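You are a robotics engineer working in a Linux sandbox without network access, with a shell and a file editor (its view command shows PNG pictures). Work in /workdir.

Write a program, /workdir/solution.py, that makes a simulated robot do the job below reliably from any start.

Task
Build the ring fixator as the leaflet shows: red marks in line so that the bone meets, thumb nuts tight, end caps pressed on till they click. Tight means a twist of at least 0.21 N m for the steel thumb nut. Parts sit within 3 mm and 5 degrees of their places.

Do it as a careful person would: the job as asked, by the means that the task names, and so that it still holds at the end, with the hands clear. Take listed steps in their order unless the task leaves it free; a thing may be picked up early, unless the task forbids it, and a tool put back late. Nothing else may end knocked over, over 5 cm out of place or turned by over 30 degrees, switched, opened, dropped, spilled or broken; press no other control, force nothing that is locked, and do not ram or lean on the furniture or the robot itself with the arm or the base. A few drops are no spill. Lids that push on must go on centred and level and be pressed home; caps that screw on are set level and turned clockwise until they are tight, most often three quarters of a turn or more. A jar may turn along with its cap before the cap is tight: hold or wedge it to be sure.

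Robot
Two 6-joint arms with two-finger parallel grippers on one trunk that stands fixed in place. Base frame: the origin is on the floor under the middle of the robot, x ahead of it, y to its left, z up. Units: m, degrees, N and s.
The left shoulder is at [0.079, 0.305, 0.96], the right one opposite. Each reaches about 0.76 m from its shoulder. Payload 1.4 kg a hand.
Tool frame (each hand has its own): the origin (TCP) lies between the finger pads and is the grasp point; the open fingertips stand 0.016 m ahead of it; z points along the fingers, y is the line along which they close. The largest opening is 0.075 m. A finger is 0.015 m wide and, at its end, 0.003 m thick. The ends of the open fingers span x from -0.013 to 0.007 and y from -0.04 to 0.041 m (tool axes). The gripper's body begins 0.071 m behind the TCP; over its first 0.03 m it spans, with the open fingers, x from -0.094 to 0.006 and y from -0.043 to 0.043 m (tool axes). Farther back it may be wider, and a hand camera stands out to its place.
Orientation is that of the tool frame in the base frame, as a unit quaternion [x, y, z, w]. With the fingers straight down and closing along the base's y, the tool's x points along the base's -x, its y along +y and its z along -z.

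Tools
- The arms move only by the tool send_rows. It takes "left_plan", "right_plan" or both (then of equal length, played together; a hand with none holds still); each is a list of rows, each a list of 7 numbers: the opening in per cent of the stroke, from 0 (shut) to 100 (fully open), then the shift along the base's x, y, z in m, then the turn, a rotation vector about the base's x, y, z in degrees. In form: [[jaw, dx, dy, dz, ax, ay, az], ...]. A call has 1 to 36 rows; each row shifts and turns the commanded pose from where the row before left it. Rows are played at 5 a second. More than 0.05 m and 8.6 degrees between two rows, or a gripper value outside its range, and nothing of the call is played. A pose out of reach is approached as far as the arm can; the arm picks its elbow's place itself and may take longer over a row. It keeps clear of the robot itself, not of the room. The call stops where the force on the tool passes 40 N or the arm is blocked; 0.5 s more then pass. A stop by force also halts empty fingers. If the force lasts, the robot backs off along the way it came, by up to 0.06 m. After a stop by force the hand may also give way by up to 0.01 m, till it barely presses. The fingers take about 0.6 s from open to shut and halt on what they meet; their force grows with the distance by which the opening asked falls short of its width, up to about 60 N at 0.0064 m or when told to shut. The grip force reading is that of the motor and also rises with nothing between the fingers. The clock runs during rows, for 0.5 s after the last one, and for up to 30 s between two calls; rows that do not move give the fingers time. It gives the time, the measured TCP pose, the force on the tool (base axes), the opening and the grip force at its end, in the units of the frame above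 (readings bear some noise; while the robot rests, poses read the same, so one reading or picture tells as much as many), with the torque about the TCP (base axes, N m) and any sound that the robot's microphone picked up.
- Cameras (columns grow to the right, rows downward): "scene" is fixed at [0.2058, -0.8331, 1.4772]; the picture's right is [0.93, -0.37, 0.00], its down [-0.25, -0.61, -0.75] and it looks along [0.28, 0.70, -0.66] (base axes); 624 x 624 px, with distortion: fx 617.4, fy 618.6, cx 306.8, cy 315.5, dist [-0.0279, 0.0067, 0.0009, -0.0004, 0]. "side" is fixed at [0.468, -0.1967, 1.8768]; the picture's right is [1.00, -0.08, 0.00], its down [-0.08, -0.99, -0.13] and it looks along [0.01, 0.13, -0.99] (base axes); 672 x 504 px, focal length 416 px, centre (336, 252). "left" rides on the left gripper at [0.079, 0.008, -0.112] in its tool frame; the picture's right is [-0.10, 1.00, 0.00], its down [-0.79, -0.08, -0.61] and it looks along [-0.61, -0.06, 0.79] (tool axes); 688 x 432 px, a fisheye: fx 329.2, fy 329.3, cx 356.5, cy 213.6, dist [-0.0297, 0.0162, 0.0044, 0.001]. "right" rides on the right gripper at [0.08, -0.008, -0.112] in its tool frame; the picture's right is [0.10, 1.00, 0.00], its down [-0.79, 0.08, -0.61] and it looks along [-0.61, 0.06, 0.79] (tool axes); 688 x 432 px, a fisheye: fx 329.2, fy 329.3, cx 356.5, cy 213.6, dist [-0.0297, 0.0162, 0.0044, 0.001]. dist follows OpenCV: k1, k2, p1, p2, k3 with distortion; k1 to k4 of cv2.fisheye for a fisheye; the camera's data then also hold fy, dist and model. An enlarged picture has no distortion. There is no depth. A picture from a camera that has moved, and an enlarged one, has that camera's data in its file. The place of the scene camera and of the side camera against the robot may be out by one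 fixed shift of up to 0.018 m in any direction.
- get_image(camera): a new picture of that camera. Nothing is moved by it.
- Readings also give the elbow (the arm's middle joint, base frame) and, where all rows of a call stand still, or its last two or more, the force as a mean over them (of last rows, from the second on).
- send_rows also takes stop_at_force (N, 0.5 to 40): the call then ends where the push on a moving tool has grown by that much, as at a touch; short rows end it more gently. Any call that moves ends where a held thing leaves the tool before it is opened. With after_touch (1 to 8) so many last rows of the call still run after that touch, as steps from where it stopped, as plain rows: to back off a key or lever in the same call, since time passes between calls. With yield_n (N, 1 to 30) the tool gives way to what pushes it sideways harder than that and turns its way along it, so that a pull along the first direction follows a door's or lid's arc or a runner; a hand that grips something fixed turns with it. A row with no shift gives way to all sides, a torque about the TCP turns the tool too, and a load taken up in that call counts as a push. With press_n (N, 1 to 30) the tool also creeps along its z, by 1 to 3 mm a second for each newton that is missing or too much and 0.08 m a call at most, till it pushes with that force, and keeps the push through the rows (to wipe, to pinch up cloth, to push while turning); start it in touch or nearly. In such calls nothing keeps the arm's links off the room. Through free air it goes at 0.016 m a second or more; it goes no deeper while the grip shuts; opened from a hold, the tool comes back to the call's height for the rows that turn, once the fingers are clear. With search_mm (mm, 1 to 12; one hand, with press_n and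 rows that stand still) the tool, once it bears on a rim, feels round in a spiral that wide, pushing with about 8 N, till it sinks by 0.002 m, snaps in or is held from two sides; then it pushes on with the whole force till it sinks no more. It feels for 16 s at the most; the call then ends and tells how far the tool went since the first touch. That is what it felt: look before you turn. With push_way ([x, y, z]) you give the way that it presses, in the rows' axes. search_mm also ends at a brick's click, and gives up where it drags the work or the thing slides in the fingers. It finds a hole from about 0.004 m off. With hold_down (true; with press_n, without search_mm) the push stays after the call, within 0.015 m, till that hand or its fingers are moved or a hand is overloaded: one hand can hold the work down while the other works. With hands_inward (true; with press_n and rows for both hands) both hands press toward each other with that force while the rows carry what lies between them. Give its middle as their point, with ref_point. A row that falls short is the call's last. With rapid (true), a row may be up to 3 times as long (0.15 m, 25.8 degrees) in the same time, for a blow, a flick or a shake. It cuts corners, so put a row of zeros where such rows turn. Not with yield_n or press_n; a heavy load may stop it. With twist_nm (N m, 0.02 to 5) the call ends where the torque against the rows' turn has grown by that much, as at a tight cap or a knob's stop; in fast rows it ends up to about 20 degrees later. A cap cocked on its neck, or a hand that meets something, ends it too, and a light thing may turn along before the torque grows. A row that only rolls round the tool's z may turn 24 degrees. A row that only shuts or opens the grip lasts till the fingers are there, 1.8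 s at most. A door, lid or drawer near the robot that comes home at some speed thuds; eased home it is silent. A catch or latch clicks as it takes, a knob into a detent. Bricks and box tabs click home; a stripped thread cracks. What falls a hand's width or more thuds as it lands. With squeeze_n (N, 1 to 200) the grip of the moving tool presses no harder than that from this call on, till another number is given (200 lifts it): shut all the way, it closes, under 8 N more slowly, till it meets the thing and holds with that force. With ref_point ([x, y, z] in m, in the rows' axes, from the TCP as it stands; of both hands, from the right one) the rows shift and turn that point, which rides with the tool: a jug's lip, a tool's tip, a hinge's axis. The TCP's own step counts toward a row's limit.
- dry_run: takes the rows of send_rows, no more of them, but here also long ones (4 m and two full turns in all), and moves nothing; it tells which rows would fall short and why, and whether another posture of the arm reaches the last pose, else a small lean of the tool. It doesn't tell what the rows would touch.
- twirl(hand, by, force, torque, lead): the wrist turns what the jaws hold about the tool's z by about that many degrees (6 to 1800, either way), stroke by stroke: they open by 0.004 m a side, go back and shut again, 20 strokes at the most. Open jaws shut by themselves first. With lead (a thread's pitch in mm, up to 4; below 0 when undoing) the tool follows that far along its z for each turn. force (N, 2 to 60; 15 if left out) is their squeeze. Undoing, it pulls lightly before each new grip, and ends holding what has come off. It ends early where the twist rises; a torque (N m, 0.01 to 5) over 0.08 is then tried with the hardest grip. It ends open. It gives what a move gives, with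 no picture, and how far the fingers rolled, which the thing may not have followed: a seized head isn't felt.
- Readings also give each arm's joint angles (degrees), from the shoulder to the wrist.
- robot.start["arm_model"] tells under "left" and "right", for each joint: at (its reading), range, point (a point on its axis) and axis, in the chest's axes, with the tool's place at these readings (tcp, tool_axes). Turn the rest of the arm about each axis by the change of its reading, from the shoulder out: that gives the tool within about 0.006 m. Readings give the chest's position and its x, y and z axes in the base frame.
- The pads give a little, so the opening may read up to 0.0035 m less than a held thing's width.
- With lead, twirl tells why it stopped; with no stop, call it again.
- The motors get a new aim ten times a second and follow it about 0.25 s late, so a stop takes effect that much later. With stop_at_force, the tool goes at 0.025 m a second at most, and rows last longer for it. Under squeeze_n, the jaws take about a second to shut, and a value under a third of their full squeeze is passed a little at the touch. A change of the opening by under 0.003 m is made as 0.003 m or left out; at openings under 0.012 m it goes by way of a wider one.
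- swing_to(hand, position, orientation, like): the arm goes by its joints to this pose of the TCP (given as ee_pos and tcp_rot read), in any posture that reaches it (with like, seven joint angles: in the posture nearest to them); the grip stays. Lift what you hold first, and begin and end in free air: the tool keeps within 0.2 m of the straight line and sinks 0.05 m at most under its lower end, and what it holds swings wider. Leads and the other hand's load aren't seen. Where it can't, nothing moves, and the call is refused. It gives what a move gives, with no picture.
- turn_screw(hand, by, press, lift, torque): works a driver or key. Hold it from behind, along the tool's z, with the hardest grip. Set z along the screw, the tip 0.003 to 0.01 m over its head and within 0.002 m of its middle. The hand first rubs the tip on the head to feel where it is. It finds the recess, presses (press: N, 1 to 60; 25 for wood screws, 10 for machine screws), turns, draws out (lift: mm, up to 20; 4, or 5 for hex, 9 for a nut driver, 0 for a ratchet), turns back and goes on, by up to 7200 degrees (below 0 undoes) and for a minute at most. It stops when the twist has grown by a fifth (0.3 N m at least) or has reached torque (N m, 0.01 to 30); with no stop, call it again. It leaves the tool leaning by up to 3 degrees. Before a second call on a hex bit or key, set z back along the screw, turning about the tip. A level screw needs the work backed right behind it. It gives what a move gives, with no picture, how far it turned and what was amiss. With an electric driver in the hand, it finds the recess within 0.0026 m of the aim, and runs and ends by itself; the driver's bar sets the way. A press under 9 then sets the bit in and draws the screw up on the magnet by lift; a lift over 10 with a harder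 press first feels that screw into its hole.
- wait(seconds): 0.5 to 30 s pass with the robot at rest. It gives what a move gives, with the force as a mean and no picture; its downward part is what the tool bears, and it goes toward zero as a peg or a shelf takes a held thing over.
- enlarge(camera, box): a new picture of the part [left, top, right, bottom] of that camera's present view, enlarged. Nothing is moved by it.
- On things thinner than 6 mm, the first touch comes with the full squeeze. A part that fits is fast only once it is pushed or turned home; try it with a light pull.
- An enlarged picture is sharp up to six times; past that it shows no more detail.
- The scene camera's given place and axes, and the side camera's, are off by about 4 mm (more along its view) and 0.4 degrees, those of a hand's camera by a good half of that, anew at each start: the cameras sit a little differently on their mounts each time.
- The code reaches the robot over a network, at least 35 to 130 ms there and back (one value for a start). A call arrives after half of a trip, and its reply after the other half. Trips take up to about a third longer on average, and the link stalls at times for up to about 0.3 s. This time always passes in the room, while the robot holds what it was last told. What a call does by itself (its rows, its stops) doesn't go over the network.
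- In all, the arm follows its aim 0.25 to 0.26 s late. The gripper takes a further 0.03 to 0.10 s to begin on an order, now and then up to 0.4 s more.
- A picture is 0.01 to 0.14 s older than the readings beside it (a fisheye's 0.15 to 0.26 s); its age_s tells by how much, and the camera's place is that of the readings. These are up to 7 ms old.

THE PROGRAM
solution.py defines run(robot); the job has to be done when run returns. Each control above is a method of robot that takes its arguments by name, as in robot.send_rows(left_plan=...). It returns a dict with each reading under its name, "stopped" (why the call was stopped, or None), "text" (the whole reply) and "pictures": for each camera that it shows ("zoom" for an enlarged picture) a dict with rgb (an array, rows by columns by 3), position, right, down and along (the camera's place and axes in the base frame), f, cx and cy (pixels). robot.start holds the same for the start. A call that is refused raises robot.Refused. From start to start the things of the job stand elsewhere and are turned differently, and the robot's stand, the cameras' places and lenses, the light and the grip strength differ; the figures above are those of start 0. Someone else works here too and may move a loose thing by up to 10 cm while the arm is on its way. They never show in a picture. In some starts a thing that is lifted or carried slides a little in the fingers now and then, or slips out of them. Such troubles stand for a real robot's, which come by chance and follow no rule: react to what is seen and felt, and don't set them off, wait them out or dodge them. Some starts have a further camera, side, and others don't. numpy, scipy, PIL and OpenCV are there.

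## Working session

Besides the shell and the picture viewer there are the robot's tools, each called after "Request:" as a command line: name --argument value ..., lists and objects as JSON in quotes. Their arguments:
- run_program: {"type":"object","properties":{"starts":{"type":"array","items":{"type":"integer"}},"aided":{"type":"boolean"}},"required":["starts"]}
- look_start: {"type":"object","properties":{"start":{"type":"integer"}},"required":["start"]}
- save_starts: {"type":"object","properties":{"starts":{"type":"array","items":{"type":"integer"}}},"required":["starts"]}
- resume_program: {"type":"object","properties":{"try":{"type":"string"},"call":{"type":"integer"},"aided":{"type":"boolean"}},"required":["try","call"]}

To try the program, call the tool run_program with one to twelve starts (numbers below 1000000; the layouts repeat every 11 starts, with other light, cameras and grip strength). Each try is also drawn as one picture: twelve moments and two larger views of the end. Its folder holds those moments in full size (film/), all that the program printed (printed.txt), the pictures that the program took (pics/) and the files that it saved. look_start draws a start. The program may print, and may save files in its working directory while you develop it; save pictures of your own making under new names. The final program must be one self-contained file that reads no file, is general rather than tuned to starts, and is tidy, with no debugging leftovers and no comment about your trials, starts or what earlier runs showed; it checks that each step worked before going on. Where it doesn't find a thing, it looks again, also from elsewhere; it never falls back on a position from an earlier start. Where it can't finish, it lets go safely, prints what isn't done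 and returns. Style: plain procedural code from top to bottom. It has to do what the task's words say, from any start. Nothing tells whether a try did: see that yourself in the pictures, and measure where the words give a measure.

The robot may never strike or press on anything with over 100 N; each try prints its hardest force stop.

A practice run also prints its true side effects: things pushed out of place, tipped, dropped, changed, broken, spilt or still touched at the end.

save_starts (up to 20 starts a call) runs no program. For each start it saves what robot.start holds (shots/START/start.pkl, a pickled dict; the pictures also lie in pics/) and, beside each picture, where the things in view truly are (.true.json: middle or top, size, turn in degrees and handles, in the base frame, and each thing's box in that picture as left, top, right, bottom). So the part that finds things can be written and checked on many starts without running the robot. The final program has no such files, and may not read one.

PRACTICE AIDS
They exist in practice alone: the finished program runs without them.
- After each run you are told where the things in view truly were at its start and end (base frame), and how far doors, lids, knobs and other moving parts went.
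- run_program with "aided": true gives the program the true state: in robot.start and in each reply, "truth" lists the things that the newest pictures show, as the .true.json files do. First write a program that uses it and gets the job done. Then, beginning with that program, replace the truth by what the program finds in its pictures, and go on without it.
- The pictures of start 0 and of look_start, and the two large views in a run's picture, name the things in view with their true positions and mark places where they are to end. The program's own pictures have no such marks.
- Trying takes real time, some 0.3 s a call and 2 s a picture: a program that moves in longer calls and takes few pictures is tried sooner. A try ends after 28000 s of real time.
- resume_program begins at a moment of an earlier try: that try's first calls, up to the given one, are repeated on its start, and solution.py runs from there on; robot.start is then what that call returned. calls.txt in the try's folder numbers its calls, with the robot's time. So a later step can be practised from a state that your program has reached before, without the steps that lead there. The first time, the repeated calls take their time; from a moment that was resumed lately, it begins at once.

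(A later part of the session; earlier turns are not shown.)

```bash
cd /workdir && cat src/00_head.py src/10_geom.py src/20_kin.py src/30_cam.py src/40_move.py
```

```text
"""Builds the ring fixator: spacers, rings, collars, thumb nuts and end caps, in the leaflet's order."""
import contextlib
import itertools

import cv2
import numpy as np
from scipy.optimize import least_squares, lsq_linear
from scipy.spatial import ConvexHull
from scipy.spatial.transform import Rotation

DEG = np.pi / 180
UP = np.array([0.0, 0.0, 1.0])

# The arms' build (m, radians).
SHOULDER_OUT, UPPER_ARM, FOREARM, WRIST_LINK = 0.0203, 0.264, 0.252, 0.074
ELBOW_STRAIGHT = 13.65 * DEG
WRIST_TO_TCP = np.array([0.044, 0.0, 0.1664])
JOINT_RANGE = np.array([[-140, -85, 22, -87, -87, -117], [140, 115, 172, 87, 87, 117]]) * DEG
STIFFNESS = np.array([80.0, 80, 80, 10, 10, 10])
TRIM_LIMIT = np.array([0.6, 1.2, 1.5, 2.5, 1.5, 1.5]) * DEG
STROKE = OPEN = 0.075
GRIP_POINT = np.array([0.0, 0.0, 0.009])
# The arm's column and the beam under it, from the shoulder; balls (middle and radius) round the camera, gripper and wrist.
COLUMN_R, BEAM_FRONT, BEAM_TOP = 0.085, 0.12, -0.085
HAND_BALLS = np.array([[0.088, 0, -0.123, 0.03], [-0.07, 0.04, -0.07, 0.03], [-0.07, -0.04, -0.07, 0.03], [-0.044, 0, -0.17, 0.04]])
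# Balls round the motor that stands out from the wrist: how far out they are, and their radius.
MOTOR_OUT, MOTOR_R = np.array([0, 0.035, 0.07]), 0.045
# Cuts through a finger: z, x of its slanted edge and thickness, in the tool's axes.
FINGER_CUTS = ((0.016, -0.007, 0.0025), (0.0, -0.0205, 0.005), (-0.012, -0.031, 0.007), (-0.024, -0.041, 0.0125),
               (-0.035, -0.05, 0.017), (-0.045, -0.067, 0.021), (-0.058, -0.095, 0.028))
# What is to be expected of the readings' errors: joint offsets, joint give per N m, the arm's footing, the camera's, and
# the slack in the first joint.
ERROR_MEAN = np.r_[np.zeros(6), np.array([0, 0.03, 0.11, 0.25, 0.3, 0.25]) * DEG, np.zeros(12), 0.11 * DEG]
ERROR_SPREAD = np.r_[np.array([0.5, 0.5, 0.6, 2.5, 1.5, 2.5]) * DEG, np.array([0.01, 0.04, 0.06, 0.15, 0.3, 0.3]) * DEG,
                     np.full(3, 0.01), np.full(3, 0.003), np.full(3, 0.0025), np.full(3, 0.0045), 0.04 * DEG]

# The fixator. Its own axes: origin under the middle of the base plate, the red mark toward -x.
TABLE_GUESS = 0.74
ROD_TOP, ROD_R, THREAD_Z, BASE_RING_Z, RING_T, TRAY_T, STAND_TOP = 0.173, 0.00295, 0.1395, 0.028, 0.006, 0.008, 0.0435
PEG_R, PEG_TOP = 0.003, 0.012
TOOTH = 15 * DEG
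RODS = np.array([[0.06, 0, 0], [-0.03, 0.05196, 0], [-0.03, -0.05196, 0]])
# Parts in the leaflet's order. A part's origin is under its middle, a ring's under the middle of its plate.
# seat: the origin's height on the fixator; grip: height and width at which it is held; hang: how far it reaches below its
# origin; care: how much is made of guiding it right down to its seat; rest: how far short of that it stops when it is only laid on.
PARTS = {
    'short spacer': dict(colour='green', r=0.008, bore=0.00435, height=0.040, seat=0.028, grip=0.032, width=0.016, hang=0, care=60),
    'blue ring': dict(colour='blue', r=0.07, height=0.035, seat=0.068, grip=0.027, width=0.024, hang=0.028, care=400, weight=0.9,
                      bolts=(30, 90, 210, 270)),
    'long spacer': dict(colour='dark', r=0.008, bore=0.00435, height=0.055, seat=0.074, grip=0.047, width=0.016, hang=0, care=60),
    'gold ring': dict(colour='gold', r=0.07, height=0.041, seat=0.129, grip=0.028, width=0.036, hang=0.033, care=400, weight=1.0,
                      bolts=(90, 150, 270, 330)),
    'collar': dict(colour='pale', r=0.0085, bore=0.00435, height=0.009, seat=0.135, grip=0.0105, width=0.017, hang=0, care=100),
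    'thumb nut': dict(colour='pale', r=0.014, bore=0.00316, height=0.015, seat=0.144, grip=0.013, width=0.028, hang=0, care=1e5,
                      rest=0.006),
    'end cap': dict(colour='orange', r=0.007, bore=0, height=0.016, seat=0.163, grip=0.0135, width=0.014, hang=0, care=1e5, rest=0.001),
}
NUT_GRIP, PITCH = 0.009, 0.001
# Twists (N m) as they read, joint friction included: a thumb nut has come to its seat; it is tight if it bears that much
# stroke after stroke; it is aimed for.
SEATED_NM, TIGHT_NM, AIM_NM = 0.11, 0.25, 0.33
# Places (x, y) at which to look for the base.
BASE_LOOKS = ((0.52, 0.04), (0.5, 0.25), (0.42, 0.12), (0.52, -0.2), (0.64, 0.0), (0.42, -0.08), (0.42, 0.34))
# Looks at the base: heading off the arm's own, steepness, distance, angle below the fingers, roll (degrees and m).
CALIBRATION_VIEWS = ((0, 52, 0.33, 14, 0), (30, 48, 0.28, 12, 25), (55, 45, 0.27, 16, -15), (25, 28, 0.31, 20, -20),
                     (0, 22, 0.33, 20, 0), (-25, 28, 0.31, 20, 20), (-55, 45, 0.27, 16, 15), (-30, 48, 0.28, 12, -25),
                     (0, 62, 0.29, 10, 0), (0, 35, 0.42, 14, 0))
# Looks for the parts: heading off the arm's own, steepness, and the places (x, and y to either side of the base).
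TILES = ((0.42, 0.2), (0.6, 0.2), (0.42, 0.4), (0.6, 0.4))
FAR_TILES = ((0.3, 0.06), (0.26, 0.3), (0.32, 0.56), (0.52, 0.58), (0.72, 0.1), (0.74, 0.32))
SURVEY_ROUNDS = ((0, 55, TILES), (35, 55, TILES), (0, 60, FAR_TILES), (-30, 68, TILES + FAR_TILES))
CLOSE_LOOKS = ((0, 62), (40, 52), (-40, 56), (15, 75))
# Places on the table at which a part may be put down for a while, if they turn out to be bare, and where to look for more.
FRONT_STRIP = tuple((0.38, y) for y in np.arange(-0.36, 0.37, 0.18))
SPOTS = tuple(itertools.product(np.arange(0.28, 0.57, 0.04), np.arange(-0.48, 0.49, 0.04)))


class Mishap(Exception):
    """A step went wrong, but may be tried again."""


class Unseen(Mishap):
    """A part does not show where it should."""


class Unfinished(Exception):
    """The job cannot go on."""


# ---------------------------------------------------------------- geometry

def rotv(v):
    return cv2.Rodrigues(np.asarray(v, float))[0]


def logr(R):
    return Rotation.from_matrix(R).as_rotvec()


def unit(v):
    return np.asarray(v, float) / np.linalg.norm(v)


def pose(R, p):
    T = np.eye(4)
    T[:3, :3], T[:3, 3] = R, p
    return T


def upright(p, yaw=0.0):
    return pose(rotv([0, 0, yaw]), p)


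def twist(x):
    return pose(rotv(x[3:]), x[:3])


def untwist(T):
    return np.r_[T[:3, 3], logr(T[:3, :3])]


def inv(T):
    return pose(T[:3, :3].T, -T[:3, :3].T @ T[:3, 3])


def apply(T, X):
    return np.asarray(X, float) @ T[:3, :3].T + T[:3, 3]


def shifted(T, d):
    return pose(T[:3, :3], T[:3, 3] + d)


def yaw_of(T):
    return np.arctan2(T[1, 0] - T[0, 1], T[0, 0] + T[1, 1])


def lean_of(T):
    """How far a pose's z leans from upright, and toward which heading."""
    return np.arctan2(np.hypot(*T[:2, 2]), T[2, 2]), np.arctan2(T[1, 2], T[0, 2])


def leaning(p, lean, toward):
    return pose(rotv(polar(lean, toward + np.pi / 2)), p)


def is_upright(T):
    return T[2, 2] > np.cos(4 * DEG)


def is_plumb(T):
    """Upright or upside down."""
    return abs(T[2, 2]) > np.cos(4 * DEG)


def upside_down(kind, T):
    """The pose of a part that fills the same room as at T, with its ends changed over."""
    return T @ pose(turns(0, np.pi), UP * PARTS[kind]['height'])


def apart(A, B):
    return np.hypot(*(A[:2, 3] - B[:2, 3]))


def wrap(a):
    return (a + np.pi) % (2 * np.pi) - np.pi


def polar(r, a, z=0.0):
    return np.stack(np.broadcast_arrays(r * np.cos(a), r * np.sin(a), z), -1)


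def turns(axis, a):
    """Rotation matrices about one of the three axes, for an angle or an array of angles."""
    a = np.asarray(a, float)
    R = np.zeros(a.shape + (3, 3))
    i, j = (axis + 1) % 3, (axis + 2) % 3
    R[..., axis, axis] = 1
    R[..., i, i] = R[..., j, j] = np.cos(a)
    R[..., j, i] = np.sin(a)
    R[..., i, j] = -np.sin(a)
    return R


def grip_pose(p, heading, tilt):
    """The tool's pose with its pads' grip point at p, the fingers swung by tilt from straight down toward heading."""
    R = turns(2, heading) @ turns(1, np.pi - tilt)
    T = np.zeros(R.shape[:-2] + (4, 4))
    T[..., :3, :3], T[..., :3, 3], T[..., 3, 3] = R, p - R @ GRIP_POINT, 1
    return T


# ---------------------------------------------------------------- the arms
# Joints are counted alike for both arms: heading, shoulder, elbow, wrist pitch, wrist yaw, roll.

def chain(arm, q):
    """The tool's pose for the joint angles q, with a point on each joint's axis and those axes."""
    H = turns(2, q[0])
    pitches = (q[1], q[1] + q[2] - ELBOW_STRAIGHT, q[1] + q[2] + q[3])
    points = [arm['root'], arm['root'] + H[:, 0] * SHOULDER_OUT]
    for length, pitch in zip((UPPER_ARM, FOREARM, WRIST_LINK), pitches):
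        points.append(points[-1] + H @ [length * np.sin(pitch), 0, length * np.cos(pitch)])
    W = H @ turns(1, pitches[2])
    R = W @ turns(0, q[4]) @ turns(2, q[5])
    axes = [UP, H[:, 1], H[:, 1], H[:, 1], W[:, 0], R[:, 2]]
    return pose(R, points[-1] + R @ WRIST_TO_TCP), np.array(points + points[-1:]), np.array(axes)


def fk(arm, q):
    return chain(arm, q)[0]


def ik(arm, T):
    """Joint angles for one pose or an array of poses; beyond reach the elbow comes out straight."""
    R = T[..., :3, :3]
    wrist = T[..., :3, 3] - R @ WRIST_TO_TCP - arm['root']
    heading = np.arctan2(wrist[..., 1], wrist[..., 0])
    R = turns(2, -heading) @ R
    pitch = np.arctan2(R[..., 0, 2], R[..., 2, 2]) % (2 * np.pi)
    out = np.hypot(wrist[..., 0], wrist[..., 1]) - SHOULDER_OUT - WRIST_LINK * np.sin(pitch)
    up = wrist[..., 2] - WRIST_LINK * np.cos(pitch)
    bend = np.arccos(np.clip((out ** 2 + up ** 2 - UPPER_ARM ** 2 - FOREARM ** 2) / (2 * UPPER_ARM * FOREARM), -1, 1))
    shoulder = np.arctan2(out, up) - np.arctan2(FOREARM * np.sin(bend), UPPER_ARM + FOREARM * np.cos(bend))
    elbow = bend + ELBOW_STRAIGHT
    return np.stack([heading, shoulder, elbow, pitch - shoulder - elbow, -np.arcsin(np.clip(R[..., 1, 2], -1, 1)),
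                     np.arctan2(R[..., 1, 0], R[..., 1, 1])], -1)


def footing(arm):
    """How far the whole arm is out of its place."""
    return upright(arm['root']) @ twist(arm['errors'][12:18]) @ upright(-arm['root'])


def leeway(arm, T):
    """How far (radians) the arm stays from its joints' limits and from the robot's body at these true poses."""
    T = inv(footing(arm)) @ T
    q = ik(arm, T)
    q = q - arm['errors'][:6] * (q[..., 2:3] > ELBOW_STRAIGHT + 1e-6)
    X = HAND_BALLS[:, :3] @ np.swapaxes(T[..., :3, :3], -1, -2) + T[..., None, :3, 3] - arm['root']
    room = np.minimum(np.hypot(X[..., 0], X[..., 1]) - COLUMN_R, np.maximum(X[..., 0] - BEAM_FRONT, X[..., 2] - BEAM_TOP)) - HAND_BALLS[:, 3]
    return np.minimum(np.minimum(q - JOINT_RANGE[0], JOINT_RANGE[1] - q).min(-1), 5 * room.min(-1))


def gravity(arm, q):
    """A rough measure (N m) of the weight that each joint bears."""
    T, points, axes = chain(arm, q)
    masses = ((points[1] + points[2]) / 2, 1.2, 1), ((points[2] + points[3]) / 2, 0.9, 2), (points[3], 0.4, 2), \
        (points[4], 0.4, 3), (apply(T, [-0.035, 0, -0.09]), 0.7, 5)
    load = np.zeros(6)
    for p, mass, last in masses:
        d = p - points[:last + 1]
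        load[:last + 1] += 9.81 * mass * (axes[:last + 1, 1] * d[:, 0] - axes[:last + 1, 0] * d[:, 1])
    return load


def true_pose(arm, read):
    """Where the tool truly is when it reads so."""
    x, q = arm['errors'], ik(arm, read)
    q = q + x[:6] + x[6:12] * gravity(arm, q)
    q[0] += x[24] * arm['slack']
    return footing(arm) @ fk(arm, q)


def read_for(arm, T):
    """The reading at which the tool truly is at T."""
    x, want = arm['errors'], ik(arm, inv(footing(arm)) @ T)
    q = want - x[:6] - x[6:12] * gravity(arm, want - x[:6])
    q[0] -= x[24] * arm['slack']
    return fk(arm, q)


def mount(arm):
    """The hand camera's pose in the tool's axes."""
    return arm['mount'] @ twist(arm['errors'][18:24])


def tool(arm):
    return true_pose(arm, arm['read'])


def follow_slack(arm, read):
    """The first joint trails its motor: slack goes from -1 to 1 as the motor turns the other way."""
    heading = ik(arm, read)[0]
    arm['slack'] = np.clip(arm['slack'] - (heading - arm['heading']) / arm['errors'][24], -1, 1)
    arm['heading'] = heading


def take_readings(job, reply):
    for hand, arm in job['arms'].items():
        arm['read'] = pose(Rotation.from_quat(reply[hand + '_tcp_rot']).as_matrix(), reply[hand + '_ee_pos'])
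        follow_slack(arm, arm['read'])
        arm['opening'] = reply[hand + '_opening']
        arm['force'] = np.array(reply[hand + '_force'])
        arm['torque'] = np.array(reply[hand + '_torque'])
    return reply


def new_job(robot):
    start = robot.start
    job = dict(robot=robot, arms={}, busy=None, base=None, table=TABLE_GUESS, things=[], stands=[], pegs=[], used=[], bare=set(),
               site=None, failed=[])
    for hand, side in (('left', 1), ('right', -1)):
        points = np.array(start['arm_model'][hand]['point']) @ start['chest axes'] + start['chest position']
        job['arms'][hand] = dict(hand=hand, side=side, root=np.r_[points[0, :2], points[1, 2]], jaw=OPEN, held=None, load=None,
                                 errors=ERROR_MEAN.copy(), trim=np.zeros(6), doubt=0.035, slack=0.0, heading=0.0, rests=0, heard='',
                                 lens=start['pictures'][hand])
    take_readings(job, start)
    for arm in job['arms'].values():
        arm['aim'] = arm['read']
        arm['mount'] = inv(arm['read']) @ camera_pose(arm['lens'])
    return job


# ---------------------------------------------------------------- cameras

def camera_pose(pic):
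    u, _, v = np.linalg.svd(np.array([pic['right'], pic['down'], pic['along']], float).T)
    return pose(u @ v, pic['position'])


def to_pixels(pic, X):
    """X: points in the camera's axes."""
    x, y, z = X[..., 0], X[..., 1], X[..., 2]
    if pic.get('model') == 'fisheye':
        k = pic['dist']
        r = np.hypot(x, y) + 1e-12
        t = np.minimum(np.arctan2(r, z), 1.5)
        t2 = t * t
        s = t * (1 + t2 * (k[0] + t2 * (k[1] + t2 * (k[2] + t2 * k[3])))) / r
    else:
        s = 1 / np.maximum(z, 1e-3)
    return np.stack([pic['cx'] + pic['f'] * x * s, pic['cy'] + pic.get('fy', pic['f']) * y * s], -1)


def project(pic, X):
    return to_pixels(pic, apply(inv(pic['pose']), X))


def inside(pic, uv, margin=2):
    height, width = pic['rgb'].shape[:2]
    return (uv[..., 0] > margin) & (uv[..., 1] > margin) & (uv[..., 0] < width - 1 - margin) & (uv[..., 1] < height - 1 - margin)


def sample(image, uv, border=cv2.BORDER_REPLICATE):
    flat = np.asarray(uv, np.float32).reshape(-1, 1, 2)
    values = [cv2.remap(image, flat[i:i + 30000], None, cv2.INTER_LINEAR, borderMode=border) for i in range(0, len(flat), 30000)]
    return np.concatenate(values).reshape(uv.shape[:-1] + image.shape[2:])


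def gripper_blocks(opening):
    """The fingers, body, motor and camera as convex blocks: their corners in the tool's axes."""
    blocks = []
    for side in (-1, 1):
        cuts = [[[x, side * (opening / 2 + y), z] for x in (back, 0.006) for y in (0, thick)] for z, back, thick in FINGER_CUTS]
        blocks += [a + b for a, b in zip(cuts, cuts[1:])]
    wide = max(0.043, opening / 2 + 0.028)
    blocks.append([[x, y, z] for x in (-0.095, 0.008) for y in (-wide, wide) for z in (-0.058, -0.08)])
    blocks.append([polar(0.03, a, z) - [WRIST_TO_TCP[0], 0, 0] for a in np.arange(12) * np.pi / 6 for z in (-0.08, -0.21)])
    return [np.array(b) for b in blocks]


def cover(pic, blocks):
    """Marks the blocks (corners in the base frame) as parts of the picture that show nothing of use."""
    for block in blocks:
        X = apply(inv(pic['pose']), block)
        X = X[X[:, 2] > 0.01]
        if len(X) > 2:
            between = (X[:, None] + X[None]).reshape(-1, 3) / 2
            cv2.fillConvexPoly(pic['covered'], cv2.convexHull(np.clip(to_pixels(pic, between), -9000, 9000).astype(np.int32)), 1)


def prepare(job, arm, pic):
    """Adds the camera's true pose, a smoothed copy and the part that grippers hide."""
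    pic = dict(pic, read=camera_pose(pic) @ inv(arm['mount']))
    pic['tool'] = true_pose(arm, pic['read'])
    pic['pose'] = pic['tool'] @ mount(arm)
    pic['soft'] = cv2.GaussianBlur(np.sqrt(pic['rgb'].astype(np.float32) / 255 + 0.02), (0, 0), 0.8)
    pic['covered'] = np.zeros(pic['rgb'].shape[:2], np.uint8)
    cover(pic, [apply(pic['tool'], b) for b in gripper_blocks(arm['opening'])[:-1]])
    grow = 2 * int(pic['f'] * arm['doubt']) + 1
    pic['covered'] = cv2.dilate(pic['covered'], cv2.getStructuringElement(cv2.MORPH_ELLIPSE, (grow, grow)))
    return pic


def photo(job, arm, X=None, spare=12):
    """A picture from the hand's camera: all of its view, or enlarged to the points X."""
    if X is None:
        return prepare(job, arm, job['robot'].get_image(camera=arm['hand'])['pictures'][arm['hand']])
    height, width = arm['lens']['rgb'].shape[:2]
    uv = to_pixels(arm['lens'], apply(inv(tool(arm) @ mount(arm)), X)).reshape(-1, 2)
    uv = np.clip(uv, 0, [width, height])
    half = int(np.clip(np.ptp(uv, axis=0).max() / 2 + spare, 58, height / 2))
    u, v = np.clip((uv.min(0) + uv.max(0)) / 2, half, [width - half, height - half]).astype(int).tolist()
    reply = job['robot'].enlarge(camera=arm['hand'], box=[u - half, v - half, u + half, v + half])
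    return prepare(job, arm, reply['pictures']['zoom'])


# ---------------------------------------------------------------- moving

def play(job, arm, poses, **options):
    """Sends the hand through these poses (as they are to read), one to a row; rows count in steps of 0.1 mm and 0.01 degrees."""
    rows, aims, job['busy'] = [], [arm['aim']], arm
    for T in poses:
        shift, turn = T[:3, 3] - aims[-1][:3, 3], logr(T[:3, :3] @ aims[-1][:3, :3].T) / DEG
        n = 1 + int(max(np.linalg.norm(shift) / 0.048, np.linalg.norm(turn) / 8.4))
        shift, turn = (shift / n).round(4), (turn / n).round(2)
        for _ in range(n):
            rows.append(np.r_[np.clip(100 * arm['jaw'] / STROKE, 0, 100), shift, turn].tolist())
            aims.append(pose(rotv(turn * DEG) @ aims[-1][:3, :3], aims[-1][:3, 3] + shift))
    lag = arm['read'][:3, 3] - arm['aim'][:3, 3]
    for T in poses[:-1]:
        if np.linalg.norm(T[:3, 3] - poses[-1][:3, 3]) > 0.008:
            follow_slack(arm, shifted(T, lag))
    for i in range(0, len(rows), 36):
        reply = take_readings(job, job['robot'].send_rows(**{arm['hand'] + '_plan': rows[i:i + 36]}, **options))
        stopped = reply['stopped'] or any('out of reach' in key for key in reply) and 'out of reach'
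        arm.update(aim=aims[:i + 37][-1], heard=arm['heard'] + str(reply.get('heard', '')))
        if stopped:
            arm.update(aim=arm['read'], rests=0)
        if arm['load'] is not None and arm['opening'] < PARTS[arm['load']['kind']]['width'] / 3:
            arm.update(held=None, load=None)
            raise Mishap('the part has slipped out of the fingers')
        if stopped:
            raise Mishap('the %s arm was stopped (%s)' % (arm['hand'], stopped))


def between(A, B, k):
    return pose(rotv(k * logr(B[:3, :3] @ A[:3, :3].T)) @ A[:3, :3], A[:3, 3] + k * (B[:3, 3] - A[:3, 3]))


def paced(path, step):
    """The path cut into rows of at most that length, gentler at both ends."""
    gaps = [max(np.linalg.norm(B[:3, 3] - A[:3, 3]) / step, np.linalg.norm(logr(B[:3, :3] @ A[:3, :3].T)) / (7.5 * DEG), 1e-6)
            for A, B in zip(path, path[1:])]
    along = np.r_[0, np.cumsum(gaps)]
    sizes = np.ones(1) if along[-1] < 0.5 else np.r_[0.5, np.ones(int(np.ceil(max(along[-1] - 1, 0)))), 0.5]
    marks = np.interp(np.cumsum(sizes) / sizes.sum() * along[-1], along, np.arange(len(path)))
    return [between(path[i], path[i + 1], m - i) for m in marks for i in [min(int(m), len(path) - 2)]]


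def working_point(arm):
    return GRIP_POINT if arm['held'] is None else arm['held'][:3, 3]


def jacobian(arm, q):
    """How the working point shifts, and how the tool turns, with each joint."""
    T, points, axes = chain(arm, q)
    return np.cross(axes, apply(T, working_point(arm)) - points).T, axes.T


def command(arm, T, force=np.zeros(3)):
    """What to ask for, so that the tool comes to the true pose T, or, held up there, pushes its load with that force."""
    q = ik(arm, read_for(arm, T))
    weight = 0 if arm['load'] is None else PARTS[arm['load']['kind']].get('weight', 0.1)
    return fk(arm, q + arm['trim'] + (force + weight * UP) @ jacobian(arm, q)[0] / STIFFNESS)


def glide(job, arm, T, step=0.02, rest=1):
    """Moves the tool straight to the true pose T."""
    goal = command(arm, T)
    play(job, arm, paced([arm['aim'], goal], step) + [goal] * rest)


def approach(job, arm, T):
    """Comes down to the true pose T, always from the same side, so that the joints' play and friction come out alike each time."""
    aside = np.cross(UP, unit((T[:3, 3] - arm['root']) * [1, 1, 0])) * arm['side']
    goal = command(dict(arm, slack=arm['side']), T)
    steps = [shifted(goal, s * aside + z * UP) for s, z in ((0.0035, 0.008), (0.002, 0.006), (0.0007, 0.004), (0, 0.002), (0, 0))]
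    play(job, arm, paced([arm['aim'], steps[0]], 0.012) + steps)


def settle(job, arm, T, across, along, tries=4):
    """Approaches T, and trims the command until the tool rests there, within these bounds sideways and in height."""
    for _ in range(tries):
        approach(job, arm, T)
        off = apply(T, working_point(arm)) - apply(tool(arm), working_point(arm))
        if np.hypot(*off[:2]) < across and abs(off[2]) < along:
            return True
        shifts, turning = jacobian(arm, ik(arm, arm['read']))
        J = np.vstack([shifts, 0.08 * turning])
        wanted = J @ arm['trim'] + 0.8 * np.r_[off, 0.08 * logr(T[:3, :3] @ tool(arm)[:3, :3].T)]
        arm['trim'] = lsq_linear(np.vstack([J, 0.02 * np.eye(6)]), np.r_[wanted, np.zeros(6)], (-TRIM_LIMIT, TRIM_LIMIT), 'bvls').x
    return False


def straddle(job, arm, T):
    """Lines the open fingers up over a part, and lowers them round it to the true pose T."""
    settle(job, arm, shifted(T, UP * 0.025), 0.002, 0.004, 3)
    settle(job, arm, T, 0.001, 0.001)
    if np.linalg.norm(apply(T, GRIP_POINT) - apply(tool(arm), GRIP_POINT)) > 0.005:
        raise Mishap('the fingers do not get round the part')


def set_jaw(job, arm, width, rows=3, **options):
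    arm['jaw'] = width
    play(job, arm, [arm['aim']] * rows, **options)


def reachable(arm, T):
    """The commanded pose T, drawn in as far as the arm needs."""
    inward = unit((arm['root'] - T[:3, 3]) * [1, 1, 0])
    for _ in range(80):
        q = ik(arm, T)
        if q[2] > JOINT_RANGE[0, 2] + 3 * DEG and q[3] < JOINT_RANGE[1, 3]:
            break
        T = shifted(T, 0.002 * inward)
    return fk(arm, np.clip(q, *JOINT_RANGE))


def headroom(job, arm, T):
    """How far the tool has to rise from T for the hand and its load to pass over the rods."""
    load = [] if arm['load'] is None else blocks_of(arm['load']['kind'], arm['held'])
    return max(0, job['table'] + ROD_TOP + 0.022 - apply(T, np.vstack(gripper_blocks(OPEN) + CAMERA_BLOCKS + load))[:, 2].min())


def go_over(job, arm, T, rest):
    """Takes the tool up, across and down to the true pose T."""
    goal = reachable(arm, command(arm, T))
    up, down = ([reachable(arm, shifted(P, UP * z)) for z in np.linspace(0, headroom(job, arm, true_pose(arm, P)), 7)]
                for P in (arm['aim'], goal))
    qa, qb = ik(arm, up[-1]), ik(arm, down[-1])
    across = []
    for k in np.linspace(0, 1, 25):
        P = fk(arm, qa + k * (qb - qa))
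        across.append(reachable(arm, shifted(P, UP * max(0, (1 - k) * up[-1][2, 3] + k * down[-1][2, 3] - P[2, 3]))))
    play(job, arm, paced([arm['aim']] + up[1:] + across + down[::-1], 0.035) + [goal] * rest)
    if rest and arm['load'] is None:
        # A stop leaves the commanded pose in doubt; it is where the free hand comes to rest on average.
        arm['rests'] += 1
        arm['aim'] = between(arm['aim'], arm['read'], 1 / arm['rests'])


def park(job, arm):
    heading = arm['side'] * 70 * DEG
    T = grip_pose(arm['root'] + polar(0.3, heading, 0.03), heading, 15 * DEG)
    if np.linalg.norm(tool(arm)[:3, 3] - T[:3, 3]) > 0.05:
        go_over(job, arm, T, 0)


def travel(job, arm, T, rest=2):
    """Goes over to T once the other arm is out of the way."""
    park(job, job['arms']['left' if arm['hand'] == 'right' else 'right'])
    go_over(job, arm, T, rest)
```

```bash
cd /workdir && cat src/50_plan.py src/55_models.py src/60_vis.py
```

```text
# ---------------------------------------------------------------- room for the hand

CAMERA_BLOCKS = [np.array([[0.088, y, -0.123] + rotv([0, -37 * DEG, 0]) @ [x, 0, z]
                           for x in (-0.013, 0.013) for y in (-0.021, 0.021) for z in (-0.014, 0.014)]),
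                 np.array([[x, y + s * x / 10, z] for x in (-0.016, 0.088) for y, s in ((-0.006, -1), (0.006, 1)) for z in (-0.11, -0.128)])]
CELL, MAP_ORIGIN, MAP_SHAPE = 0.002, np.array([-0.25, -0.1]), (231, 101)
HEADINGS = np.arange(-150, 151, 3) * DEG
TILTS, ANY_TILTS = np.arange(15, 66, 5) * DEG, np.arange(-150, 156, 5) * DEG
GAPE, EASE = 0.014, 0.007
EASY = 18
UNDERSIDES = {}


def underside(tilt, opening):
    """A map of how high the hand's underside is over its grip point, with a margin all round; heading along the first axis."""
    key = round(tilt, 3), round(opening, 3)
    if key not in UNDERSIDES:
        cells = MAP_ORIGIN + CELL * np.indices(MAP_SHAPE).reshape(2, -1).T
        heights = np.ones(len(cells))
        for block in gripper_blocks(opening) + CAMERA_BLOCKS:
            planes = ConvexHull(apply(grip_pose(np.zeros(3), 0.0, tilt + 1e-3) @ twist([0, 0, 0, 1e-3, 0, 0]), block)).equations
            z = -(cells @ planes[:, :2].T + planes[:, 3] - 0.001) / np.where(np.abs(planes[:, 2]) < 1e-9, 1e-9, planes[:, 2])
            low, high = z[:, planes[:, 2] <= -1e-9].max(1), z[:, planes[:, 2] > -1e-9].min(1)
            heights = np.where(low <= high, np.minimum(heights, low), heights)
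        heights = cv2.erode(heights.reshape(MAP_SHAPE), cv2.getStructuringElement(cv2.MORPH_ELLIPSE, (3, 3)))
        UNDERSIDES[key] = np.pad(heights[1:-1, 1:-1] - 0.002, 1, constant_values=1)
    return UNDERSIDES[key]


def disc(r, z, r_in=0.0):
    """Points that cover a disc or ring."""
    radii = np.linspace(r_in, r, int((r - r_in) / 0.007) + 2)
    return np.vstack([polar(s, np.linspace(0, 2 * np.pi, int(s * 1400) + 2), z) for s in radii])


def tops(thing):
    part = PARTS[thing['kind']]
    if 'ring' in thing['kind']:
        bolts = [disc(0.005, 0.0115) + polar(0.06, a * DEG) for a in part['bolts']]
        points = [disc(0.07, RING_T, 0.05), disc(part['width'] / 2, part['height'])] + bolts
    else:
        points = [disc(part['r'], z) for z in np.linspace(part['height'], 0, 1 if is_upright(thing['pose']) else 12)]
    return apply(thing['pose'], np.vstack(points))


def obstacles(job, but=None):
    """Points on the tops of everything that is on the table."""
    points = [apply(job['base'], np.vstack([disc(ROD_R, ROD_TOP) + rod for rod in RODS] + [disc(0.071, BASE_RING_Z + 0.006, 0.05)]))]
    points += [tops(thing) for thing in job['things'] if thing is not but]
    points += [apply(T, disc(0.075, 0, 0.045)) for T in job['stands']] + [apply(T, disc(PEG_R, PEG_TOP)) for T in job['pegs']]
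    return np.vstack(points)


def lowest_grip(job, p, tilt, opening, points):
    """For each heading, how low the grip point may come over the place p."""
    d = points[np.hypot(*(points - p)[:, :2].T) < 0.26] - np.r_[p[:2], 0]
    d = np.vstack([d, [0, 0, -9]])
    c, s = np.cos(HEADINGS)[:, None], np.sin(HEADINGS)[:, None]
    i = np.clip(np.rint((c * d[:, 0] + s * d[:, 1] - MAP_ORIGIN[0]) / CELL).astype(int), 0, MAP_SHAPE[0] - 1)
    j = np.clip(np.rint((c * d[:, 1] - s * d[:, 0] - MAP_ORIGIN[1]) / CELL).astype(int), 0, MAP_SHAPE[1] - 1)
    under = underside(tilt, opening)
    return np.maximum((d[:, 2] - under[i, j]).max(1), job['table'] + TRAY_T - min(under[:90].min(), under[150:].min()))


def wrist_is_clear(job, arm, T):
    """For an array of poses: whether the wrist's motor keeps off the rods and the table."""
    q = ik(arm, T)
    pitch = q[:, 1:4].sum(1)
    X = T[:, :3, 3] - T[:, :3, :3] @ WRIST_TO_TCP + MOTOR_OUT[:, None, None] * polar(-np.cos(pitch), q[:, 0], np.sin(pitch))
    over_rod = np.linalg.norm((X[:, :, None] - apply(job['base'], RODS))[..., :2], axis=3).min(2) < MOTOR_R
    return (X[..., 2] - MOTOR_R > job['table'] + np.where(over_rod, ROD_TOP, TRAY_T)).all(0)


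def reach(job, arm, low, high, tilt):
    """The arm's least leeway on the way from a low place to a high one, for each heading."""
    low, high = grip_pose(low, HEADINGS, tilt), grip_pose(high, HEADINGS, tilt)
    return np.where(wrist_is_clear(job, arm, low), np.minimum(leeway(arm, low), leeway(arm, high)), 0)


def seat_of(job, kind, rod):
    """The pose in which a part is to end; rings have no rod of their own."""
    return job['base'] @ upright((0 if rod is None else RODS[rod]) + UP * PARTS[kind]['seat'])


def strain(job, p, leeways):
    """A cost for each heading at p: for joints near their limits, for a hand that comes from behind, and for what has failed there."""
    costs = 2 * np.maximum(15 - leeways / DEG, 0) - 0.03 * np.minimum(leeways / DEG, 40) + 0.2 * np.maximum(np.abs(HEADINGS) / DEG - 100, 0)
    for T in job['failed']:
        costs += 4 * (apart(T, upright(p)) < 0.025) * (polar(1, HEADINGS + np.pi / 2) @ T[:3, 1] > 0.9)
    return np.where(leeways > 0, costs, np.inf)


def cramped(free):
    """A cost for headings that lie next to blocked ones."""
    return sum(1.0 - np.minimum(np.roll(free, k), np.roll(free, -k)) for k in (1, 2, 3))


def grip_place(kind, T):
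    """Where a part at T is gripped; on a lying one a little high, to keep the fingertips off the table."""
    return apply(upside_down(kind, T) if T[2, 2] < -0.7 else T, UP * PARTS[kind]['grip']) + UP * 0.004 * (abs(T[2, 2]) < 0.7)


def lowered(T, by):
    """The pose to aim at in order to grip a part at T so much nearer to its foot."""
    return T @ upright(-UP * by)


def grip_on(kind, T, heading, tilt):
    """The tool's pose on a part at T, with that tilt against the part's axis; a leaning part is taken along its lean."""
    lean, toward = lean_of(T)
    if is_plumb(T):
        lean, toward = np.round(lean / np.pi) * np.pi, heading
    heading, tilt = (toward, tilt - lean) if np.cos(heading - toward) > 0 else (toward + np.pi, tilt + lean)
    return grip_pose(grip_place(kind, T), heading, tilt)


def gripping_costs(job, arm, kind, T, tilt, points):
    """For each heading, the cost of having the hand on a part at T."""
    p, (lean, toward), costs = grip_place(kind, T), lean_of(T), np.full(len(HEADINGS), np.inf)
    for side in (1,) if is_plumb(T) else (1, -1):
        slant, fits = wrap(tilt - side * lean), is_plumb(T) | (side * np.cos(HEADINGS - toward) >= np.cos(1.51 * DEG))
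        if -42 * DEG < slant < 66 * DEG and fits.any():
            slant = np.round(slant / DEG) * DEG
            free = lowest_grip(job, p, slant, PARTS[kind]['width'] + GAPE, points) <= p[2]
            costs = np.where(free & fits, strain(job, p, reach(job, arm, p, p + UP * 0.04, slant)) + cramped(free), costs)
    return costs


def placing_costs(job, arm, kind, rod, tilt, points):
    """For each heading: its cost, and how far above its seat the part has to be let go."""
    part = PARTS[kind]
    p = apply(seat_of(job, kind, rod), UP * part['grip'])
    drops = np.maximum(lowest_grip(job, p, tilt, part['width'] + EASE, points) - p[2], 0)
    travel_on_rod = ROD_TOP - part['seat']
    leeways = reach(job, arm, p + UP * drops[:, None], p + UP * (travel_on_rod + 0.015), tilt)
    costs = strain(job, p, leeways) + part['care'] * drops + cramped(drops < drops.min() + 0.01)
    return np.where(drops < max(travel_on_rod - 0.02, 1e-4), costs, np.inf), drops


def grips(job, things, tilts):
    """All ways of getting hold of one of these things; a lying tube may be taken by either end or by its middle."""
    for thing in things:
        kind, points, poses, lowers = thing['kind'], obstacles(job, thing), [thing['pose']], [0]
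        if 'spacer' in kind and not is_upright(thing['pose']):
            poses.append(upside_down(kind, thing['pose']))
            lowers.append(PARTS[kind]['grip'] - PARTS[kind]['height'] / 2)
        for T, lower, arm, tilt in itertools.product(poses, lowers, job['arms'].values(), tilts):
            picks = gripping_costs(job, arm, kind, lowered(T, lower), tilt, points) + 200 * lower
            if picks.min() < np.inf:
                yield dict(thing=thing, start=T, lower=lower, arm=arm, tilt=tilt, picks=picks, points=points)


def completed(way, goal, places, drops=np.zeros(len(HEADINGS))):
    """The way with the best headings for taking the part and for bringing it to goal; a ring has to come to goal's turn as well."""
    kind, costs = way['thing']['kind'], way['picks'][:, None] + places
    if 'ring' in kind:
        costs[np.abs(wrap(HEADINGS[:, None] - HEADINGS - yaw_of(way['start']) + yaw_of(goal))) > 1.51 * DEG] = np.inf
    i, j = np.unravel_index(costs.argmin(), costs.shape)
    slant = np.arccos(-grip_on(kind, way['start'], HEADINGS[i], way['tilt'])[2, 2])
    return dict(way, goal=goal, pick=HEADINGS[i], place=HEADINGS[j], drop=drops[j], cost=costs[i, j] + 0.15 * abs(slant / DEG - 35))


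def easiest(ways):
    return min((way for way in ways if way['cost'] < np.inf), key=lambda way: way['cost'], default=None)


def way_to_rod(job, things, rod):
    """The easiest way to bring one of these things to its place with one hand, or None."""
    kind = things[0]['kind']
    return easiest(completed(way, seat_of(job, kind, rod), *placing_costs(job, way['arm'], kind, rod, way['tilt'], way['points']))
                   for way in grips(job, things, TILTS) if not way['lower'])


def way_to_spot(job, things, goals, tilts=ANY_TILTS):
    """The easiest way to move one of these things to one of the goals, each a pose and the cost of going on from there, or None."""
    kind = things[0]['kind']
    return easiest(completed(way, T, onward + gripping_costs(job, way['arm'], kind, lowered(T, way['lower']), way['tilt'], way['points']))
                   for way in grips(job, things, tilts) for T, onward in goals)


# ---------------------------------------------------------------- the parts' edges

def circle(r, z, n, centre=np.zeros(3), eye=None, side=1, least=0.0):
    """With an eye, only the arc whose outer (side 1) or inner (side -1) wall faces it."""
    a = (np.arange(n) + 0.5) * 2 * np.pi / n
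    X = centre + polar(r, a, z)
    keep = slice(None) if eye is None else side * ((eye - X) * polar(1, a)).sum(1) > least * np.linalg.norm(eye - X, axis=1)
    return X[keep], polar(1, a + np.pi / 2)[keep]


def segment(a, b, n):
    a, b = np.asarray(a, float), np.asarray(b, float)
    return a + ((np.arange(n) + 0.5) / n)[:, None] * (b - a), np.tile(unit(b - a), (n, 1))


def join(parts):
    return np.vstack([p[0] for p in parts]), np.vstack([p[1] for p in parts])


def raised(edges, p):
    def model(eye):
        X, along = edges(eye - p)
        return X + p, along
    return model


def combined(models, bone):
    """Several models as one, less what the bone (its radius and top) hides."""
    def model(eye):
        X, along = join([(np.zeros((0, 3)),) * 2] + [edges(eye) for edges in models])
        d = eye - X
        nearest = X + d * np.clip(-(X * d)[:, :2].sum(1) / (d * d)[:, :2].sum(1), 0, 1)[:, None]
        keep = (np.hypot(*nearest[:, :2].T) > bone[0]) | (nearest[:, 2] > bone[1])
        return X[keep], along[keep]
    return model


def flanks(r, z0, z1, n, eye, centre=np.zeros(3)):
    d = eye - centre
    toward, aside = np.arctan2(d[1], d[0]), np.arccos(min(r / np.hypot(d[0], d[1]), 1))
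    return join([segment(centre + polar(r, a, z0), centre + polar(r, a, z1), n) for a in (toward - aside, toward + aside)])


def tube(r, z0, z1, eye, bore):
    parts = [flanks(r, z0, z1, max(6, int((z1 - z0) / 0.0012)), eye)]
    for z, beyond in ((z0, z0 - eye[2]), (z1, eye[2] - z1)):
        parts.append(circle(r, z, 40, eye=None if beyond > 0 else eye))
        if beyond > 0.1 * np.linalg.norm(eye):
            parts.append(circle(bore, z, 20))
    return join(parts)


def ring_edges(eye, z=RING_T):
    """z: the height of the ring's upper face."""
    parts = []
    for r, side in ((0.07, 1), (0.0499, -1)):
        parts += [circle(r, z, 120), circle(r, z - RING_T, 120, eye=eye, side=side, least=0.2)]
    for a in range(15, 360, 15):
        if a % 90 and a not in (30, 150, 210, 330):
            parts.append(circle(0.0037 if a % 120 == 0 else 0.00172, z, 8, polar(0.06, a * DEG)))
    parts += [segment([-0.051, y, z], [-0.069, y, z], 10) for y in (-0.007, 0.007)]
    return join(parts)


def rod_edges(eye, rod, above=BASE_RING_Z):
    parts = [flanks(ROD_R, above, ROD_TOP - 0.001, max(6, int((ROD_TOP - above) / 0.003)), eye, rod),
             circle(0.002, ROD_TOP, 12, rod, None if eye[2] > ROD_TOP else eye)]
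    if above < THREAD_Z:
        parts.append(circle(ROD_R, THREAD_Z, 16, rod, eye))
    return join(parts)


def base_edges(eye):
    corners = np.array([[1, 1, 1], [-1, 1, 1], [-1, -1, 1], [1, -1, 1]]) * [0.0838, 0.0892, 0.0115]
    return join([ring_edges(eye, BASE_RING_Z)] + [segment(corners[i], corners[i - 1], 20) for i in range(4)]
                + [rod_edges(eye, rod) for rod in RODS])


def knurl(r, z, eye=None):
    """The zigzag round a thumb nut; with an eye, only its near side."""
    corners = polar(r * np.where(np.arange(49) % 2, 0.946, 1), np.arange(49) * np.pi / 24, z)
    X, along = join([segment(a, b, 2) for a, b in zip(corners, corners[1:])])
    keep = slice(None) if eye is None else X @ unit(eye * [1, 1, 0]) > 0.3 * r
    return X[keep], along[keep]


def nut_edges(eye):
    toward, aside = np.arctan2(eye[1], eye[0]), np.arccos(min(0.014 / np.hypot(eye[0], eye[1]), 1))
    teeth = [np.round((toward + side * aside) / TOOTH) * TOOTH for side in (-1, 1)]
    parts = [knurl(0.014, 0.0055, eye), knurl(0.014, 0.0145, eye)] + [segment(polar(0.014, a, 0.0055), polar(0.014, a, 0.0145), 12) for a in teeth]
    if eye[2] > 0.015 + 0.06 * np.linalg.norm(eye):
        parts += [knurl(0.0135, 0.015), circle(0.00316, 0.015, 24)]
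    return join(parts)


def cap_edges(eye):
    below = -eye[2] / np.linalg.norm(eye)
    return join([flanks(0.007, 0, 0.013, 14, eye), circle(0.007, 0, 40, eye=None if below > 0 else eye), circle(0.007, 0.013, 40, eye=eye),
                 circle(0.004, 0.016, 24, eye=None if eye[2] > 0.016 else eye, least=below)] + [circle(0.003, 0, 16)] * int(below > 0.1))


def part_edges(kind):
    part = PARTS[kind]
    special = {'blue ring': ring_edges, 'gold ring': ring_edges, 'thumb nut': nut_edges, 'end cap': cap_edges}
    return special.get(kind, lambda eye: tube(part['r'], 0, part['height'], eye, part['bore']))


# ---------------------------------------------------------------- laying a model's edges on a picture
# A model is a function of the eye's place (in the model's axes) that gives points on its visible edges and their directions.

def image_edges(pic, C, edges):
    """The usable edge points of a model at C (in the camera's axes), their pixels and their normals there."""
    X, along = edges(inv(C)[:3, 3])
    uv = to_pixels(pic, apply(C, X))
    d = to_pixels(pic, apply(C, X + 1e-4 * along)) - uv
    d /= np.linalg.norm(d, axis=1)[:, None] + 1e-12
    keep = inside(pic, uv) & (apply(C, X)[:, 2] > 0.02) & (sample(pic['covered'], uv) == 0)
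    return X[keep], uv[keep], np.c_[-d[keep, 1], d[keep, 0]]


def nearest_edges(pic, uv, normals, half):
    """How far along each normal the likeliest edge within half pixels lies, and how strong it is."""
    steps = np.arange(-half - 2, half + 3)
    along = np.c_[normals[:, 1], -normals[:, 0]]
    profile = sum(sample(pic['soft'], (uv + k * along)[:, None] + steps[:, None] * normals[:, None]) for k in range(-2, 3))
    slope = np.linalg.norm(profile[:, 2:] - profile[:, :-2], axis=2) / 10
    a, b, c = slope[:, :-2], slope[:, 1:-1], slope[:, 2:]
    offsets = steps[2:-2] + np.clip(0.5 * (a - c) / np.minimum(a - 2 * b + c, -1e-9), -1, 1)
    score = np.where((b >= a) & (b > c) & (b > 0.004), np.sqrt(b) * np.exp(-0.5 * (offsets / (0.6 * half)) ** 2), 0)
    i, k = np.arange(len(uv)), score.argmax(1)
    return offsets[i, k], np.where(score[i, k] > 0, b[i, k], 0)


def fit(pics, T, edges, spread, halves=(12, 8, 5, 3, 2, 2), prior=None):
    """Refines the model's pose T, which is known to within spread of prior; also gives the share of its edges that were met."""
    prior, stiff = T if prior is None else prior, np.asarray(spread, float) ** -2
    for half in halves:
        rows = [np.zeros((0, 8))]
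        for pic in pics:
            C = inv(pic['pose']) @ T
            X, uv, normals = image_edges(pic, C, edges)
            if len(X):
                moves = [((to_pixels(pic, apply(C @ twist(e), X)) - uv) * normals).sum(1) / 1e-5 for e in np.eye(6) * 1e-5]
                rows.append(np.stack(moves + list(nearest_edges(pic, uv, normals, half)), 1))
        rows = np.vstack(rows)
        if len(rows) < 12:
            return T, 0.0
        J, off, strength, x = rows[:, :6], rows[:, 6], rows[:, 7], np.zeros(6)
        for scale in np.maximum(half * np.array([1, 0.6, 0.4, 0.3]), 0.6):
            w = np.minimum(strength / 0.015, 1) / (1 + ((off - J @ x) / scale) ** 2) ** 2 / (1 + half / 3)
            x = np.linalg.solve(J.T @ (J * w[:, None]) + np.diag(stiff), J.T @ (w * off) + stiff * untwist(inv(T) @ prior))
        T = T @ twist(x)
    return T, np.mean((strength > 0) & (np.abs(off - J @ x) < 1.2))


def edge_field(image, floor=0.01):
    """The direction of the edge at each pixel as a doubled angle, of length one where the edge is clear."""
    gx, gy = cv2.Sobel(image, -1, 1, 0, scale=0.125), cv2.Sobel(image, -1, 0, 1, scale=0.125)
    xx, yy, xy = (gx * gx).sum(2), (gy * gy).sum(2), (gx * gy).sum(2)
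    return cv2.GaussianBlur(np.dstack([xx - yy, 2 * xy]), (0, 0), 1) / (cv2.GaussianBlur(xx + yy, (0, 0), 1)[..., None] + floor ** 2)


def field_of(pic):
    if 'field' not in pic:
        pic['field'] = edge_field(pic['soft']) * (pic['covered'] == 0)[..., None]
    return pic['field']


def doubled(normals):
    return np.float32(np.c_[normals[:, 0] ** 2 - normals[:, 1] ** 2, 2 * normals[:, 0] * normals[:, 1]])


def agreement(pic, T, edges):
    """How well the picture's edges lie along those of the model at T."""
    X, uv, normals = image_edges(pic, inv(pic['pose']) @ T, edges)
    return 0.0 if len(X) < 12 else (sample(field_of(pic), uv) * doubled(normals)).sum(1).mean()


def slide(pic, T, edges, reach, scales=(1,), blur=1.5):
    """Shifts the model across the picture, by up to reach pixels, to where its edges agree best; also gives that agreement."""
    C = inv(pic['pose']) @ T
    X, uv, normals = image_edges(pic, C, edges)
    if len(X) < 12:
        return T, 0.0
    pad, size = reach + 120, 2 * reach + 1
    field = cv2.copyMakeBorder(cv2.GaussianBlur(field_of(pic), (0, 0), blur), pad, pad, pad, pad, cv2.BORDER_CONSTANT)
    middle = apply(C, X.mean(0))
    centre, best = to_pixels(pic, middle), (-np.inf,)
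    for scale in scales:
        corners = np.rint(centre + (uv - centre) * scale).astype(int) + pad - reach
        scores = sum(field[v:v + size, u:u + size] @ d for (u, v), d in zip(corners, doubled(normals))) / len(uv)
        best = max(best, (scores.max(), scale) + np.unravel_index(scores.argmax(), scores.shape))
    score, scale, v, u = best
    moved = middle
    for _ in range(4):
        miss = centre + [u - reach, v - reach] - to_pixels(pic, moved)
        moved = unit(moved + np.r_[miss, 0] * moved[2] / pic['f']) * np.linalg.norm(middle) / scale
    return pic['pose'] @ shifted(C, moved - middle), score


def face_view(pic, T, half, cell):
    """The picture laid out on the x-y plane of the pose T: the places, their colours and which of them are in view."""
    axis = np.arange(-half, half + cell / 2, cell)
    X = apply(T, np.stack(np.meshgrid(axis, axis, 0), -1)[:, :, 0])
    C = apply(inv(pic['pose']), X)
    uv = to_pixels(pic, C)
    return X, sample(pic['soft'], uv), inside(pic, uv) & (C[..., 2] > 0.03) & (sample(pic['covered'], uv) == 0)


def colour_names(soft):
    """For colours taken from a picture's smoothed copy: which of them go by which name."""
    hsv = cv2.cvtColor(np.float32(soft ** 2 - 0.02).clip(0, 1).reshape(-1, 1, 3), cv2.COLOR_RGB2HSV).reshape(soft.shape)
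    hue, rich, light = hsv[..., 0], hsv[..., 1], hsv[..., 2]
    return dict(red=((hue < 15) | (hue > 330)) & (rich > 0.33) & (light > 0.3),
                orange=(hue > 16) & (hue < 45) & (rich > 0.57) & (light > 0.17),
                gold=(hue > 34) & (hue < 70) & (rich > 0.25) & (light > 0.35),
                green=(hue > 95) & (hue < 175) & (rich > 0.25) & (light > 0.06),
                blue=(hue > 185) & (hue < 250) & (rich > 0.33) & (light > 0.25),
                grey=(rich < 0.25) & (light < 0.8) | (light < 0.2),
                dark=(rich < 0.45) & (light < 0.45) | (light < 0.12),
                black=(rich < 0.33) & (light < 0.2),
                pale=(rich < 0.25) & (light > 0.25))
```

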